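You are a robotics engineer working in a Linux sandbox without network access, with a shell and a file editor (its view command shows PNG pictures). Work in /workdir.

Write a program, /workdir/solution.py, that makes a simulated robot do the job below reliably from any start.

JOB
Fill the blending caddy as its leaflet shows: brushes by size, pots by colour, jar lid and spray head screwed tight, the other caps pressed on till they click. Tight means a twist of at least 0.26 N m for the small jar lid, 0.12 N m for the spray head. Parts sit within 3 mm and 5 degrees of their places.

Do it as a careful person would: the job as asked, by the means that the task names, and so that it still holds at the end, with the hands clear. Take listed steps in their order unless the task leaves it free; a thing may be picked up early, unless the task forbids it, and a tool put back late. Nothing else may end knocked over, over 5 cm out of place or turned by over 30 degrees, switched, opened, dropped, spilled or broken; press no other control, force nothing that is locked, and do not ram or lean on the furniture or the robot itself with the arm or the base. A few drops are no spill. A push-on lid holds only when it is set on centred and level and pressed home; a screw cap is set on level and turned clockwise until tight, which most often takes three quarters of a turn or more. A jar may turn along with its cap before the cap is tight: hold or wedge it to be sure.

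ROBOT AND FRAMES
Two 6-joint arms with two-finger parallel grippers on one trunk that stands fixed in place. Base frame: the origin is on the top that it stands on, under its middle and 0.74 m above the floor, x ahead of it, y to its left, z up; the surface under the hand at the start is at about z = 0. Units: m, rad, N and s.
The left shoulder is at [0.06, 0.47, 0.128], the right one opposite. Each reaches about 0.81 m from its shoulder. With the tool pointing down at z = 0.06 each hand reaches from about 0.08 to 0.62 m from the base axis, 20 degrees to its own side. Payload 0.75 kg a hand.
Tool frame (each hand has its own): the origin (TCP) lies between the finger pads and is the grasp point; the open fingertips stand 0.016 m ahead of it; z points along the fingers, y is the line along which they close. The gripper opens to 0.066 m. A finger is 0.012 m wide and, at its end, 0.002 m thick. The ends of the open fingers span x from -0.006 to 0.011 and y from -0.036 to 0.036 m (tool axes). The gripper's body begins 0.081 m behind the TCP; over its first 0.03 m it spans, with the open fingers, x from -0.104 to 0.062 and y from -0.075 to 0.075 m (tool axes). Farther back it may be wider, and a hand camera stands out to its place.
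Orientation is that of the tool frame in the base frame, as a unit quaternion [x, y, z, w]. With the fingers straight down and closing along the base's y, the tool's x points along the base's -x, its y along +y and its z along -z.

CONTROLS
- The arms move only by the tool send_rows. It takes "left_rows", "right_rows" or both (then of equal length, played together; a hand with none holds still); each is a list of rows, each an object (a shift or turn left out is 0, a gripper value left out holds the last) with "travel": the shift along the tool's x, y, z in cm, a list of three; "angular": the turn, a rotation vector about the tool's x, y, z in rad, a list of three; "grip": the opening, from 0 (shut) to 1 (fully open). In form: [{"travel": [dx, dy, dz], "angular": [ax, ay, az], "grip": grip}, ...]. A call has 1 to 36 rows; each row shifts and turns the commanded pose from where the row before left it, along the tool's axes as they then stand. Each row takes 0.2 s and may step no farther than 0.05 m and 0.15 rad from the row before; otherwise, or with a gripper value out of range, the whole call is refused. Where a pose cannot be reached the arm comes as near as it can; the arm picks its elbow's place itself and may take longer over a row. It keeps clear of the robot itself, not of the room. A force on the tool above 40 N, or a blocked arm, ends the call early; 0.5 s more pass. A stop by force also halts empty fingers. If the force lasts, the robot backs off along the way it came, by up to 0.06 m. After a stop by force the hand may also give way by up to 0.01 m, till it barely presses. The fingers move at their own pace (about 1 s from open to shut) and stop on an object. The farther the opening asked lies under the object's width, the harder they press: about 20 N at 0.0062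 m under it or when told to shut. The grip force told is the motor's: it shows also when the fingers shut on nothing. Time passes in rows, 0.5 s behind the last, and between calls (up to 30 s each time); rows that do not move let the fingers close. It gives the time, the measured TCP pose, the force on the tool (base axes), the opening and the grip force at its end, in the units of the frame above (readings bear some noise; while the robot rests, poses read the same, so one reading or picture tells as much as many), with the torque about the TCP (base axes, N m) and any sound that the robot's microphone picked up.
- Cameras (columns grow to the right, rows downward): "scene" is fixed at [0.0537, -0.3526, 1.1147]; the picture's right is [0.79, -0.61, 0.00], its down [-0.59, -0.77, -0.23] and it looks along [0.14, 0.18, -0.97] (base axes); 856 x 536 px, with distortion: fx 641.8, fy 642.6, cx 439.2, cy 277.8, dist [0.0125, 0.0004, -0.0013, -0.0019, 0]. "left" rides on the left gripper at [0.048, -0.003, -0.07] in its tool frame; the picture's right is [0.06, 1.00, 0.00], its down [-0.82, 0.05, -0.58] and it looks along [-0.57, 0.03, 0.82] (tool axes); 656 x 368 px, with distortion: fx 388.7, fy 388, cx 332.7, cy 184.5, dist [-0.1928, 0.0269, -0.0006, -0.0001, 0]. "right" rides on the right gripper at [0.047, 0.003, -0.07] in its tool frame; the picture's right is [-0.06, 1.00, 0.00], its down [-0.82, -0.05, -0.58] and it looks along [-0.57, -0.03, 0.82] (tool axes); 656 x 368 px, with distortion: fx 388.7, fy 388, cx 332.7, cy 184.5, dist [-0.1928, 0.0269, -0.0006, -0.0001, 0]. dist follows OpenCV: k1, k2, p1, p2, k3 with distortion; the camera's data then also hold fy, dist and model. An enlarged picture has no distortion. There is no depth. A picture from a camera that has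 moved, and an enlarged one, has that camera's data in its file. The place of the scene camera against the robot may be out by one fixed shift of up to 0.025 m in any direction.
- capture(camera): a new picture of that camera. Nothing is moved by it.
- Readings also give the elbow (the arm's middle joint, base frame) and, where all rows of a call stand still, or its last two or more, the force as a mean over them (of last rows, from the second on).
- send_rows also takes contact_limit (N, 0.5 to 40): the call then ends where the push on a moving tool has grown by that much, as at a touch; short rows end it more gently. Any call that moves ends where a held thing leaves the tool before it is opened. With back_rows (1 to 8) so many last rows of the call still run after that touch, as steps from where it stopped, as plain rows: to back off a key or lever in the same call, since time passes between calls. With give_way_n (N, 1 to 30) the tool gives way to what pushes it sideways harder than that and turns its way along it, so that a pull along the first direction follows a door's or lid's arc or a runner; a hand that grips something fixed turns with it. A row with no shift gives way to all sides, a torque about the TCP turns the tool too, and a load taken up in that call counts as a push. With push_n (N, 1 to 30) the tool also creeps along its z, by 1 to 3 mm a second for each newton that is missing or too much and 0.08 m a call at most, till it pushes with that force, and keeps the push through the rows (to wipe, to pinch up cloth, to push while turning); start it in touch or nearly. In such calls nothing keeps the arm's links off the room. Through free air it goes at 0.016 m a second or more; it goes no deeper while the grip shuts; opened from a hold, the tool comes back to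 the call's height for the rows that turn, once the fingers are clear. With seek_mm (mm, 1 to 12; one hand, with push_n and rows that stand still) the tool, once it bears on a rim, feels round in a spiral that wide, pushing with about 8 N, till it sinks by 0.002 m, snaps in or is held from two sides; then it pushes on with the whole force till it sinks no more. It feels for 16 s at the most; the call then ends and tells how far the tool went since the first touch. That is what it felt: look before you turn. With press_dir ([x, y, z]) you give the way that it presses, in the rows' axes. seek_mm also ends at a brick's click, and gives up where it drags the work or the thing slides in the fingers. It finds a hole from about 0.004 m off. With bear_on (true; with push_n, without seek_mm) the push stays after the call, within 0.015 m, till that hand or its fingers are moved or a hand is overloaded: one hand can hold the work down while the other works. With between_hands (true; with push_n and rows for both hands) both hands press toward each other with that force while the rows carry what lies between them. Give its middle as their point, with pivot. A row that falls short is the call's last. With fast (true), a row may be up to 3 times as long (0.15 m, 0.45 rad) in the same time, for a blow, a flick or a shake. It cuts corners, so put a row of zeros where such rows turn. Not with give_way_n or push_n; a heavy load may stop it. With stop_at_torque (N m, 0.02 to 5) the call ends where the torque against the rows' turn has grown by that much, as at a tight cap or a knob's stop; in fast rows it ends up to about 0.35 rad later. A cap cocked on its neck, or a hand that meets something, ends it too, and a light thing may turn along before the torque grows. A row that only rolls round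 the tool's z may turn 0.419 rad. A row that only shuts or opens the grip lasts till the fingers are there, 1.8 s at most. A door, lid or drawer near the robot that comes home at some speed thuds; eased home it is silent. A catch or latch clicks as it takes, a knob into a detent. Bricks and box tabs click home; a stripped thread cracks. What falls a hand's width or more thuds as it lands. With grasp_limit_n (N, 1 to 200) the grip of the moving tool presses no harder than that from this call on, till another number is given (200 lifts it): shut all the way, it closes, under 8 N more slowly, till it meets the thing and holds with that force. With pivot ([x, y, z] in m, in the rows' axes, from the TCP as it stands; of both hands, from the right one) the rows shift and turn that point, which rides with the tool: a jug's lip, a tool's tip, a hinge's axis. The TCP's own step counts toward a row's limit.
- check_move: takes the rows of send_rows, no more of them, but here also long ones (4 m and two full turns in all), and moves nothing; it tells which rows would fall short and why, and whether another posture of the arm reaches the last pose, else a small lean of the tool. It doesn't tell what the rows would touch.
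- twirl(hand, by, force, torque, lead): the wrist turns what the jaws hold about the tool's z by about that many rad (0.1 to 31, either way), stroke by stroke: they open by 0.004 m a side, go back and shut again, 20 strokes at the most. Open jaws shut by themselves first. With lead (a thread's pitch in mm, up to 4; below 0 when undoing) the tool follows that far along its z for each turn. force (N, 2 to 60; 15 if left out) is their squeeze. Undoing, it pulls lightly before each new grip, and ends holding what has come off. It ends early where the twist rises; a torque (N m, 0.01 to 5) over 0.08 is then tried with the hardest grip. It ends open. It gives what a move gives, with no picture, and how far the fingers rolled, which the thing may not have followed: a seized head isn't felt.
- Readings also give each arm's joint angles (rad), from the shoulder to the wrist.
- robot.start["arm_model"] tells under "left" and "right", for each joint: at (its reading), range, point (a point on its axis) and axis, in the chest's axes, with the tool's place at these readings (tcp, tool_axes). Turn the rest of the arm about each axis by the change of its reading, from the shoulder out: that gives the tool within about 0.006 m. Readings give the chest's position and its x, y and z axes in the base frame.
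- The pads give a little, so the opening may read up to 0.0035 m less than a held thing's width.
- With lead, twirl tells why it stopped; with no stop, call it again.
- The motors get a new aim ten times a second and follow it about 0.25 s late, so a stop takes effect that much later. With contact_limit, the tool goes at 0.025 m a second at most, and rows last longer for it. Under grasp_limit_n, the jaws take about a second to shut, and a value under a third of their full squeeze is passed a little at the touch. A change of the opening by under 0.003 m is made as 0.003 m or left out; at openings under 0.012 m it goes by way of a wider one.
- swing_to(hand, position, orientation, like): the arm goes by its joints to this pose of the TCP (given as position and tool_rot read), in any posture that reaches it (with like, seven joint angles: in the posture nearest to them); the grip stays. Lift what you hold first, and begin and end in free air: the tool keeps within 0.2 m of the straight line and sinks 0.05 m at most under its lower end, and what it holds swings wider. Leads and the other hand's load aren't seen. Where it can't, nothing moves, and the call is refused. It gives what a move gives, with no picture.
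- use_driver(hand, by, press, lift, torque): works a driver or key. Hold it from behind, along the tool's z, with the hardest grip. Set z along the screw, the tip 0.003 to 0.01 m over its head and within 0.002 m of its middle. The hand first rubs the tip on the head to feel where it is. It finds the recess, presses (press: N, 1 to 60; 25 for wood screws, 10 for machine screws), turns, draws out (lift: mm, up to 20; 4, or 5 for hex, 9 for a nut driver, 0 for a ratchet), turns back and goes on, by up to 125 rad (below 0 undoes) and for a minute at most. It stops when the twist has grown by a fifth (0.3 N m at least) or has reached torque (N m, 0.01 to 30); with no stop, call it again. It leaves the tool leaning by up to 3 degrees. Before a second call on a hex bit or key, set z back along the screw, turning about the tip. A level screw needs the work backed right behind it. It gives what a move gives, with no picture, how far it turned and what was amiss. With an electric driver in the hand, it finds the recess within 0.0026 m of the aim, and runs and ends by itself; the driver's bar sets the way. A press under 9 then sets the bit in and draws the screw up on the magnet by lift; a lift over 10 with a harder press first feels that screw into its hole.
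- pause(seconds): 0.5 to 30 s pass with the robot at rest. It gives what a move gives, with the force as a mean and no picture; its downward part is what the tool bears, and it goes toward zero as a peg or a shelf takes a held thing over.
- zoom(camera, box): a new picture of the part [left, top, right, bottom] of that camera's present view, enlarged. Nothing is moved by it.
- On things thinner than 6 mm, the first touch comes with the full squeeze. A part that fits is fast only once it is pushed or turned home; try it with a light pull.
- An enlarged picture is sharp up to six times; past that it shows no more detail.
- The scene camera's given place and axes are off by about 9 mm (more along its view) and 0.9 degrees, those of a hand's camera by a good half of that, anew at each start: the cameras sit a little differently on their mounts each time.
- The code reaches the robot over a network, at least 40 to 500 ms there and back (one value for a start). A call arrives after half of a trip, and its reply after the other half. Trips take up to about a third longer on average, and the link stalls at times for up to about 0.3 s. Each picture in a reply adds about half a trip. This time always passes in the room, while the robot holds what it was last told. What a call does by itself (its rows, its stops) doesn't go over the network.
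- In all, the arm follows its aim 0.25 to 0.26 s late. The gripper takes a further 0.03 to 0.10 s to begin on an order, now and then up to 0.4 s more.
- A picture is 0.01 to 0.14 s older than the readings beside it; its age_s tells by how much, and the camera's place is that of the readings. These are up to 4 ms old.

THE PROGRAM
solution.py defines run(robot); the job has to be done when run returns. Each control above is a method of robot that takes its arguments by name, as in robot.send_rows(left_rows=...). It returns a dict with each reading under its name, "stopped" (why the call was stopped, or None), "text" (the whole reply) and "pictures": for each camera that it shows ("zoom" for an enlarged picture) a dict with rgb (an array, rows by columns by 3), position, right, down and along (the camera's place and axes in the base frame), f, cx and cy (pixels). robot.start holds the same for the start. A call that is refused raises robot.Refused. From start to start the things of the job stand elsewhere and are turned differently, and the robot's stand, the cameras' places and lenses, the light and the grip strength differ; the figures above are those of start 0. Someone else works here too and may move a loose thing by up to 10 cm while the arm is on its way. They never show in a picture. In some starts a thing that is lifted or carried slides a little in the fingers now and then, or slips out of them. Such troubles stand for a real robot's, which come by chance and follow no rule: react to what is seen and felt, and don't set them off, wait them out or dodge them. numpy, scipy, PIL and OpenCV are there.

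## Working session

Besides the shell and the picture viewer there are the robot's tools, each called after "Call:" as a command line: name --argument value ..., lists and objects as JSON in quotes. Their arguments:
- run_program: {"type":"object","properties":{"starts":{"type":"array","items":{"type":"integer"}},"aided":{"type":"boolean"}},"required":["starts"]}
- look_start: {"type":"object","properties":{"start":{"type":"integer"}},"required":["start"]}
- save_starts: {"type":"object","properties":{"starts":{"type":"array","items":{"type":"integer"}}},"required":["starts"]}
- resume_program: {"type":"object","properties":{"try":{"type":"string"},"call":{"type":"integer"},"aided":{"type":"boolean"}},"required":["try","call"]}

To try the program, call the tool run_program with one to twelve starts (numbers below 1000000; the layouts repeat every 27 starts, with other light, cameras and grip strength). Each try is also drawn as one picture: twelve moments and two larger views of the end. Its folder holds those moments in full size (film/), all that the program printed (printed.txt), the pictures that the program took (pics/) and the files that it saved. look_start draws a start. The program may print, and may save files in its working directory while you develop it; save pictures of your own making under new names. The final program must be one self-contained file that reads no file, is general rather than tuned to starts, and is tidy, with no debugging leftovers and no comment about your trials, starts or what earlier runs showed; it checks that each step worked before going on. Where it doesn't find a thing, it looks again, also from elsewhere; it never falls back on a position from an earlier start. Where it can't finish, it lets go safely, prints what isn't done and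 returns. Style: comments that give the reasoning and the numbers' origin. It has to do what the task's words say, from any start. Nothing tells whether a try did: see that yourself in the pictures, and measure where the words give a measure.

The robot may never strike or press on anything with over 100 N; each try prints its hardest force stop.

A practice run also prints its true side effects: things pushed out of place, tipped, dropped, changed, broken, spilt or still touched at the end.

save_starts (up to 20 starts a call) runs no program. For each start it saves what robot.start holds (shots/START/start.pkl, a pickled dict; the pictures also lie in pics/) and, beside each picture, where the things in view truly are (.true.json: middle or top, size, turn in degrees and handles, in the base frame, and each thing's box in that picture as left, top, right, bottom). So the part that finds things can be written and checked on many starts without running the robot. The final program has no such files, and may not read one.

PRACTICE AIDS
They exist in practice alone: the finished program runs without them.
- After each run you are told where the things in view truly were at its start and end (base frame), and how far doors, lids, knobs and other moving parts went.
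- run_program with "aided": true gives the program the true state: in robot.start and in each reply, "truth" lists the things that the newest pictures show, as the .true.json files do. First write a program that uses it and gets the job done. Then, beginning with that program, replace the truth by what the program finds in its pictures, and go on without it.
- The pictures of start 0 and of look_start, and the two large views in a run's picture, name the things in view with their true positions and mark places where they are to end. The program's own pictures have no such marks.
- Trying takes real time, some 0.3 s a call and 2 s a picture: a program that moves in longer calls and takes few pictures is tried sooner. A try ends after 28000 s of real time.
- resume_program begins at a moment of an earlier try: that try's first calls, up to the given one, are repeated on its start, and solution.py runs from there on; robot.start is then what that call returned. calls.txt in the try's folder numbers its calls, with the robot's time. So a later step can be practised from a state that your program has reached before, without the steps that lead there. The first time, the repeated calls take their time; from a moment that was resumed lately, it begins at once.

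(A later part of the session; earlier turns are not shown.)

```bash
cd /workdir; ls; ls src dev tmp | head -150; wc -l src/*.py
```

```text
build.py
data
dev
pics
runs
shots
solution.py
src
start0
tmp
dev:
e1.py
e10.py
e11.py
e2.py
e3.py
e4.py
e5.py
e6.py
e7.py
e8.py
e9.py
harness.py
lib.py
s0.py
t_fake.py
trace.py

src:
10_head.py
20_arm.py
30_view.py
40_shapes.py
50_space.py
60_find.py
65_relief.py
70_cell.py
80_hands.py
90_job.py

tmp:
a.jpg
a.png
a1.py
a2.py
a3.py
b.jpg
b.png
bright.py
c.png
cal1.py
cal2.pkl
cal2.py
cal25.pkl
dry.py
e1.py
e2.py
evfit.py
f1.py
f_0_left.png
f_0_right.png
f_12_left.png
f_12_right.png
f_7_left.png
f_7_right.png
f_9_left.png
f_9_right.png
k.py
kin.py
lg.sh
lib_old.py
m.png
m1.py
m1.txt
m2.py
m2.txt
m3.py
m4.py
m5.py
m6.py
m7.py
meas.py
mkstock.py
mont.py
o1.txt
o2.txt
o3.txt
ortho.py
p1.py
p2.py
p3.py
q.py
r1.pkl
r2.pkl
r3.pkl
rw.sh
sc0.png
sc1.png
sc2.png
sc3.png
sc4.png
sc5.png
sc6.png
sc7.png
sc8.png
sc9.png
solution_old.py
src_c7a
src_c8a
src_c9a
sub.py
t1.py
t10.py
t11.py
t12.py
t13.py
t14.py
t15.py
t16.py
t2.py
t3.py
t4.py
t5.py
t6.py
t7.py
t8.py
t9.py
tr.py
u.py
v00.png
v01.png
v02.png
v03.png
v04.png
v05.png
v06.png
v07.png
v08.png
v09.png
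v10.png
v11.png
v12.png
   116 src/10_head.py
   318 src/20_arm.py
   261 src/30_view.py
   371 src/40_shapes.py
   161 src/50_space.py
   105 src/60_find.py
   170 src/65_relief.py
   267 src/70_cell.py
   321 src/80_hands.py
   341 src/90_job.py
  2431 total
```

```bash
cd /workdir; cat src/10_head.py src/20_arm.py
```

```text
"""Fill the blending caddy as its leaflet shows."""
import collections
import contextlib
import copy
import itertools

import cv2
import numpy as np
from scipy.linalg import block_diag
from scipy.optimize import least_squares
from scipy.spatial import cKDTree
from scipy.spatial.transform import Rotation

MM = 1e-3
DEG = np.pi / 180
X, Y, Z = np.eye(3)


class Trouble(Exception):
    """A step did not work out; the text says what was seen or felt."""


# ------------------------------------------------------------------------------------------------
# Poses are 4 x 4 matrices. Nearly everything takes stacks of them, so that many are tried at once.
# ------------------------------------------------------------------------------------------------

def shift(offset):
    offset = np.asarray(offset, float)
    pose = np.broadcast_to(np.eye(4), offset.shape[:-1] + (4, 4)).copy()
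    pose[..., :3, 3] = offset
    return pose


def turn(axis, angle):
    """Turn about the x, y or z axis (axis = 0, 1, 2)."""
    angle = np.asarray(angle, float)
    pose = shift(np.zeros(angle.shape + (3,)))
    a, b = (axis + 1) % 3, (axis + 2) % 3
    pose[..., a, a] = pose[..., b, b] = np.cos(angle)
    pose[..., b, a] = np.sin(angle)
    pose[..., a, b] = -np.sin(angle)
    return pose


def twist(vector):
    """Pose from a rotation vector followed by a shift (six numbers)."""
    vector = np.asarray(vector, float)
    pose = shift(vector[..., 3:])
    pose[..., :3, :3] = Rotation.from_rotvec(vector[..., :3].reshape(-1, 3)).as_matrix().reshape(
        vector.shape[:-1] + (3, 3))
    return pose


def untwist(pose):
    turns = Rotation.from_matrix(pose[..., :3, :3].reshape(-1, 3, 3)).as_rotvec()
    return np.concatenate([turns.reshape(pose.shape[:-2] + (3,)), pose[..., :3, 3]], -1)


def inverse(pose):
    back = np.zeros_like(pose)
    back[..., :3, :3] = np.swapaxes(pose[..., :3, :3], -1, -2)
    back[..., :3, 3] = -(back[..., :3, :3] @ pose[..., :3, 3:])[..., 0]
    back[..., 3, 3] = 1
    return back


def moved(pose, points):
    """Points (n x 3) carried by one pose or by each of a stack."""
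    return points @ np.swapaxes(pose[..., :3, :3], -1, -2) + pose[..., None, :3, 3]


def spot(pose, point):
    return pose[..., :3, :3] @ np.asarray(point, float) + pose[..., :3, 3]


def length(vector):
    return np.linalg.norm(vector, axis=-1)


def unit(vector):
    return vector / (length(vector)[..., None] + 1e-12)


def angle_between(a, b):
    return np.arctan2(length(np.cross(a, b)), np.sum(a * b, -1))


def swing(a, b):
    """The shortest turn that takes direction a to direction b."""
    vector = unit(np.cross(a, b)) * angle_between(a, b)[..., None]
    return twist(np.concatenate([vector, 0 * vector], -1))


def about(point, pose):
    """The same turn, made about a point."""
    return shift(point) @ pose @ shift(-np.asarray(point))


def heading(vector):
    return np.arctan2(vector[..., 1], vector[..., 0])


def wrapped(angle):
    return (angle + np.pi) % (2 * np.pi) - np.pi


def grid(*axes):
    """All combinations of the given values, one per row."""
    return np.stack(np.meshgrid(*axes, indexing='ij'), -1).reshape(-1, len(axes)).astype(float)


def circle(count):
    angles = np.arange(count) * 2 * np.pi / count
    return np.c_[np.cos(angles), np.sin(angles), 0 * angles]


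# ------------------------------------------------------------------------------------------------
# The arms
# ------------------------------------------------------------------------------------------------

# Link lengths and joint ranges of robot.start["arm_model"], for joint angles of zero with upper
# arm, forearm and hand all pointing up.
UPPER_ARM = np.array([0.05955, 0, 0.3])
FOREARM = 0.3
HAND = shift([0, 0, 0.1997]) @ twist([0, -0.0008, -0.0008, 0, 0, 0])
JOINT_LOW = np.array([-3.054, -1.815, 0.035, -3.054, 0.2, -3.054])  # wrist kept bent one way
JOINT_HIGH = np.array([3.054, 1.221, 3.106, 3.054, 2.199, 3.054])
JOINT_RESERVE = 0.05    # the command leads a joint by up to 0.04 rad and has to stay in range too
FULL_OPENING = 0.066

# Mass (kg), link number and centre of the moving links, as published for this make of arm.
LINK_MASSES = [(0.79, 1, [0.02, 0, 0.2]), (0.74, 3, [0, 0, 0.16]),
               (0.115, 4, [0, 0, 0.04]), (0.6, 5, [-0.012, 0, 0.11])]
# How far each joint gives way per N m, and how far friction lets it trail its command (rad; at
# the shoulder more with the load). Measured by approaching poses from both sides.
GIVE = np.array([4.3, 2.7, 3.5, 11.5, 9.5, 38]) * 1e-3
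FRICTION_LAG = np.array([4.5, 6, 7.3, 2.3, 2, 4.5]) * 1e-3
FRICTION_LAG_PER_LOAD = np.array([0, 0.85, 0, 0, 0, 0]) * 1e-3
MAX_ROWS = 36


def link_frames(angles):
    """The frame behind each of the six joints and that of the tool, from the shoulder."""
    waist = turn(2, angles[..., 0])
    upper = waist @ turn(1, angles[..., 1])
    elbow = upper @ shift(UPPER_ARM) @ turn(1, angles[..., 2])
    fore = elbow @ turn(2, angles[..., 3])
    wrist = fore @ shift(FOREARM * Z) @ turn(1, angles[..., 4])
    roll = wrist @ turn(2, angles[..., 5])
    return np.stack([waist, upper, elbow, fore, wrist, roll, roll @ HAND], -3)


def joint_axes(frames):
    """A point on each joint's axis, and the axis."""
    axes = [frames[..., joint, :3, axis] for joint, axis in enumerate((2, 1, 1, 2, 1, 2))]
    return frames[..., :6, :3, 3], np.stack(axes, -2)


def joint_torques(frames, point, force, moment=0 * Z):
    """What a force at a point and a moment amount to at each joint."""
    pivots, axes = joint_axes(frames)
    return np.sum(axes * (np.cross(point[..., None, :] - pivots, force) + moment), -1)


def weight_torques(frames):
    return sum(joint_torques(frames, spot(frames[..., link, :, :], centre), -9.81 * mass * Z)
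               * (np.arange(6) <= link) for mass, link, centre in LINK_MASSES)


def solve_angles(tool):
    """Joint angles, elbow up, for a tool pose from the shoulder; NaN where it is out of reach."""
    roll = tool @ inverse(HAND)
    wrist = roll[..., :3, 3]
    upper, kink = length(UPPER_ARM), np.arctan2(UPPER_ARM[0], UPPER_ARM[2])
    cosine = (length(wrist) ** 2 - upper ** 2 - FOREARM ** 2) / (2 * upper * FOREARM)
    bend = np.arccos(np.clip(cosine, -1, 1))
    waist = heading(wrist)
    shoulder = (np.arctan2(length(wrist[..., :2]), wrist[..., 2]) - kink
                - np.arctan2(FOREARM * np.sin(bend), upper + FOREARM * np.cos(bend)))
    rest = inverse(turn(2, waist) @ turn(1, shoulder + bend + kink)) @ roll
    angles = np.stack([waist, shoulder, bend + kink, heading(rest[..., :3, 2]),
                       np.arccos(np.clip(rest[..., 2, 2], -1, 1)),
                       np.arctan2(rest[..., 2, 1], -rest[..., 2, 0])], -1)
    # Nearly stretched (under 0.35 rad of bend), the arm can no longer be steered along its length.
    return np.where(bend[..., None] > 0.35, angles, np.nan)


def span(a, b):
    """About how far the hand's outermost parts move between two postures, in metres."""
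    return length((a - b) * [0.5, 0.5, 0.4, 0.22, 0.22, 0.11])


class Arm:
    """One arm, steered by its true joint angles.

    The motors' readings are off by constant angles, and the joints sag and trail their command.
    Calibration gives the first, and the second is added to every command. What is left is a
    scatter of about 0.5 mm at the end of each move, which only short, guided steps get below.
    """

    # Expected size of what calibration finds: joint offsets, flexing per N m at shoulder and
    # elbow, the camera on its mount (turn, shift) and the arm on the table (turn, shift).
    SPREAD = np.r_[[0.04] * 6, [0.001] * 2, [0.008] * 3, [0.006] * 3, [0.002] * 3, [0.003] * 3]

    def __init__(self, robot, name):
        self.robot, self.name = robot, name
        side = 1 if name == 'left' else -1
        self.shoulder = shift([0.06, 0.47 * side, 0.128])
        self.signs = np.array([-side, 1, 1, -side, 1, -side])    # the left arm is a mirror image
        self.held = None            # the part in the fingers
        self.hold = None            # how it is meant to be held, while the fingers are at it
        self.origin = None          # where it was taken from
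        self.first_grasp = None     # its pose in the tool frame when it was taken
        self.grasp = None           # and when it was last seen
        self.sent = None            # the commanded pose, which the rows are relative to
        self.sides = np.zeros(6)    # the way each joint last moved
        self.trim = np.zeros(6)     # what the command lacked at the last fine move
        self.white = None           # the colour of the bare table in this arm's camera
        self.heard = ''             # the sounds since this was last cleared
        self.calibrate(np.zeros(len(self.SPREAD)))
        self.take_readings(robot.start)
        self.goal = self.angles
        picture = robot.start['pictures'][name]
        self.stated_mount = inverse(self.stated_tool(self.readings)) @ stated_camera(picture)
        self.lens = View(picture, self)    # to work out what the camera would show

    # -- geometry --

    def calibrate(self, errors):
        self.errors = errors
        self.offsets = errors[:6]
        self.flex = np.r_[0, errors[6:8], 0, 0, 0]
        self.mount_error = twist(errors[8:14])
        self.base = self.shoulder @ twist(errors[14:20])

    def true_angles(self, readings):
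        angles = readings + self.offsets
        return angles + self.flex * weight_torques(link_frames(angles))

    def tool_at(self, angles):
        return self.base @ link_frames(angles)[..., 6, :, :]

    def stated_tool(self, readings):
        return self.shoulder @ link_frames(readings)[..., 6, :, :]

    def in_range(self, angles):
        """Within the joints' ranges, with the wrist off the waist's axis, which it cannot be steered across."""
        readings, shoulder = angles - self.offsets, angles[..., 1]
        out = UPPER_ARM[0] * np.cos(shoulder) + UPPER_ARM[2] * np.sin(shoulder) + FOREARM * np.sin(shoulder + angles[..., 2])
        return np.all((readings > JOINT_LOW + JOINT_RESERVE) & (readings < JOINT_HIGH - JOINT_RESERVE), -1) & (out > 0.08)

    def angles_for(self, tool):
        """True joint angles for true tool poses; NaN where the arm cannot take them."""
        angles = solve_angles(inverse(self.base) @ tool)
        angles = wrapped(angles - self.offsets) + self.offsets
        return np.where(self.in_range(angles)[..., None], angles, np.nan)

    @property
    def angles(self):
        return self.true_angles(self.readings)

    @property
    def tool(self):
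        return self.tool_at(self.angles)

    @property
    def mount(self):
        return self.stated_mount @ self.mount_error

    def cargo(self):
        return [] if self.held is None else [solid.at(self.tool @ self.grasp) for solid in self.held.shape.bulk]

    def holds_its_width(self):
        """The pads give, so that the opening reads up to 3.5 mm less than the part is wide."""
        return max(self.hold.width - 5 * MM, 0.8 * MM) < self.opening < self.hold.width + 2 * MM

    # -- talking to the robot --

    def take_readings(self, reply):
        """Joint readings come in steps of 0.1 degree; the TCP's 0.1 mm steps sharpen them."""
        coarse = np.array(reply[self.name + '_joint angles'])[[0, 1, 3, 4, 5, 6]] * self.signs
        frames = self.shoulder @ link_frames(coarse)
        pivots, axes = joint_axes(frames)
        lever = np.cross(axes, frames[6, :3, 3] - pivots).T
        miss = np.array(reply[self.name + '_position']) - frames[6, :3, 3]
        self.readings = coarse + lever.T @ np.linalg.solve(lever @ lever.T + 0.06 ** 2 * np.eye(3), miss)
        self.opening = reply[self.name + '_gripper_width']
        self.moment = np.array(reply[self.name + '_moment'])
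        self.heard += ' '.join(line for line in reply['text'].split('\n') if line.startswith('heard'))

    def commands(self, path, sides, load=None):
        """Motor commands that bring the joints to these angles and let the tool bear a load."""
        frames = link_frames(path)
        weight = weight_torques(frames)
        torque = -weight
        if load is not None:
            torque = torque + joint_torques(frames, frames[..., 6, :3, 3], load[:3], load[3:])
        lag = sides * (FRICTION_LAG + FRICTION_LAG_PER_LOAD * abs(torque))
        return path - self.offsets - self.flex * weight + GIVE * torque + lag + self.trim

    def take_hold(self):
        """Command the pose that the arm is in. After a stop the commanded pose isn't known."""
        command = self.commands(self.angles, 0 * self.sides)
        pose = self.stated_tool(command)
        like = np.insert(command * self.signs, 2, 0)
        try:
            reply = self.robot.swing_to(hand=self.name, position=pose[:3, 3].tolist(), like=like.tolist(),
                                        orientation=Rotation.from_matrix(pose[:3, :3]).as_quat().tolist())
        except self.robot.Refused as refusal:
            raise Trouble(f'the {self.name} arm takes no command: {refusal}')
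        self.sent = pose
        self.take_readings(reply)

    def send(self, commands, grips=None):
        """Send motor commands, one per row."""
        if self.sent is None:
            self.take_hold()
        self.send_poses(self.stated_tool(commands), grips)

    def send_poses(self, poses, grips=None):
        """Send tool poses as the robot reckons them, in as many calls as it takes."""
        rows, last = [], self.sent
        for index, pose in enumerate(poses):
            step = untwist(inverse(last) @ pose)
            pieces = int(max(length(step[:3]) / 0.148, length(step[3:]) / 0.049)) + 1
            for piece in range(1, pieces + 1):
                part = untwist(inverse(twist(step * (piece - 1) / pieces)) @ twist(step * piece / pieces))
                rows.append({'travel': (part[3:] * 100).tolist(), 'angular': part[:3].tolist()})
                if grips is not None:
                    rows[-1]['grip'] = float(np.clip(grips[index] / FULL_OPENING, 0, 1))
            last = pose
        for first in range(0, len(rows), MAX_ROWS):
            self.sent = None
            reply = self.robot.send_rows(**{self.name + '_rows': rows[first:first + MAX_ROWS]})
            self.take_readings(reply)
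            if reply['stopped']:
                raise Trouble(f'the {self.name} arm was stopped: {reply["stopped"]}')
        self.sent = last

    # -- moving --

    def timed(self, path, speed):
        """One set of angles per row along a path, starting and ending gently."""
        steps = untwist(inverse(self.tool_at(path[:-1])) @ self.tool_at(path[1:]))
        rows = np.max([length(steps[:, 3:]) / 0.035, length(steps[:, :3]) / 0.135,
                       abs(np.diff(path, axis=0)).max(1) / 0.16], 0) / speed
        along = np.r_[0, np.cumsum(rows + 1e-9)]
        count = int(np.ceil(along[-1] + min(2, along[-1])))
        pace = np.minimum(np.minimum(np.arange(1, count + 1), np.arange(count, 0, -1)), 3)
        marks = np.cumsum(pace) / pace.sum() * along[-1]
        return np.stack([np.interp(marks, along, column) for column in path.T], 1)

    def follow(self, *legs, speed=1.0, opening=None, load=None, free=True):
        """Go along paths in joint space, slowing down between them. A free move has to arrive."""
        anchor = self.angles
        path = np.vstack([self.timed(leg, speed) for leg in legs])
        self.trim = self.trim * np.exp(-span(anchor, path[-1]) / 0.1)
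        sides = []
        for angles in path:
            going = abs(angles - anchor) > 0.003    # less than that is within the scatter
            self.sides = np.where(going, np.sign(angles - anchor), self.sides)
            anchor = np.where(going, angles, anchor)
            sides.append(self.sides)
        self.goal = path[-1]
        self.send(self.commands(path, np.array(sides), load), None if opening is None else [opening] * len(path))
        if free and span(self.angles, self.goal) > 0.015:
            self.sent = None
            raise Trouble(f'the {self.name} arm fell short by {span(self.angles, self.goal):.3f} m')

    def guide(self, pose, touching=False, load=None):
        """One short step that also makes up for what the last one missed. It tells how far the
        tool stays above the pose. Where it may touch something, only a slow drift in height is made up for."""
        now, aim = self.angles, self.tool_at(self.goal)
        if touching:
            aim[2, 3] = np.clip(aim[2, 3], self.tool[2, 3] - 0.4 * MM, self.tool[2, 3] + 0.4 * MM)
        aim, goal = self.angles_for(np.array([aim, pose]))
        if np.isnan([aim, goal]).any():
            raise Trouble(f'the {self.name} arm is at the end of its reach')
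        # Gain and ramp were tuned on the arm: they leave about 0.5 mm after four steps.
        self.trim = self.trim + 0.45 * (aim - now)
        self.sides = np.clip((goal - now) / 0.002, -1, 1)
        self.goal = goal
        self.send(self.commands(goal[None], self.sides, load))
        return self.tool[2, 3] - pose[2, 3]

    def ease(self, angles):
        """1 for postures well within the arm's ranges, down to 0 where it is hard to steer."""
        readings = angles - self.offsets
        spare = np.minimum(readings - JOINT_LOW - [0, 0, 0.5, 0, 0, 0], JOINT_HIGH - readings)
        return np.clip(spare / [0.3, 0.3, 0.5, 0.3, 0.35, 0.3], 0, 1).min(-1)

    def line(self, *poses, start=None):
        """The joint path that takes the tool straight from pose to pose."""
        start = self.angles if start is None else start
        tools, last = [], self.tool_at(start)
        for pose in poses:
            step = untwist(inverse(last) @ pose)
            count = int(max(length(step[:3]) / 0.03, length(step[3:]) / 0.006)) + 1
            tools.append(last @ twist(np.arange(1, count + 1)[:, None] / count * step))
            last = pose
        path = np.vstack([start, self.angles_for(np.concatenate(tools))])
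        if not abs(np.diff(path, axis=0)).max() < 0.35:
            raise Trouble(f'the {self.name} arm cannot go straight there')
        return path

    def seek(self):
        """Let the tool feel round for a hole in a small spiral, pressing down lightly."""
        down = -self.tool[2, :3]
        reply = self.robot.send_rows(**{self.name + '_rows': [{}, {}]}, push_n=8, seek_mm=3, press_dir=down.tolist())
        self.take_readings(reply)
        self.sent, self.goal = None, self.angles

    def roll(self, angle):
        """Turn the last joint alone. It tells the moment against that turn, with the joint's friction."""
        if self.sent is None:
            self.take_hold()
        steps = np.linspace(0, angle, int(abs(angle) / 0.14) + 2)[1:]
        self.send_poses(self.sent @ turn(2, steps))
        self.goal = self.angles
        return -np.sign(angle) * self.moment @ self.stated_tool(self.readings)[:3, 2]

    def grip(self, opening):
        """Move the fingers only, and wait for them. Under a full squeeze a thin tube would read as nothing."""
        if self.sent is None:
            self.take_hold()
        row = {'grip': float(np.clip(opening / FULL_OPENING, 0, 1))}
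        thin = opening == 0 and self.hold.width < 6 * MM
        reply = self.robot.send_rows(**{self.name + '_rows': [row]}, grasp_limit_n=12 if thin else 200)
        self.take_readings(reply)
        if reply['stopped']:
            self.sent = None
```

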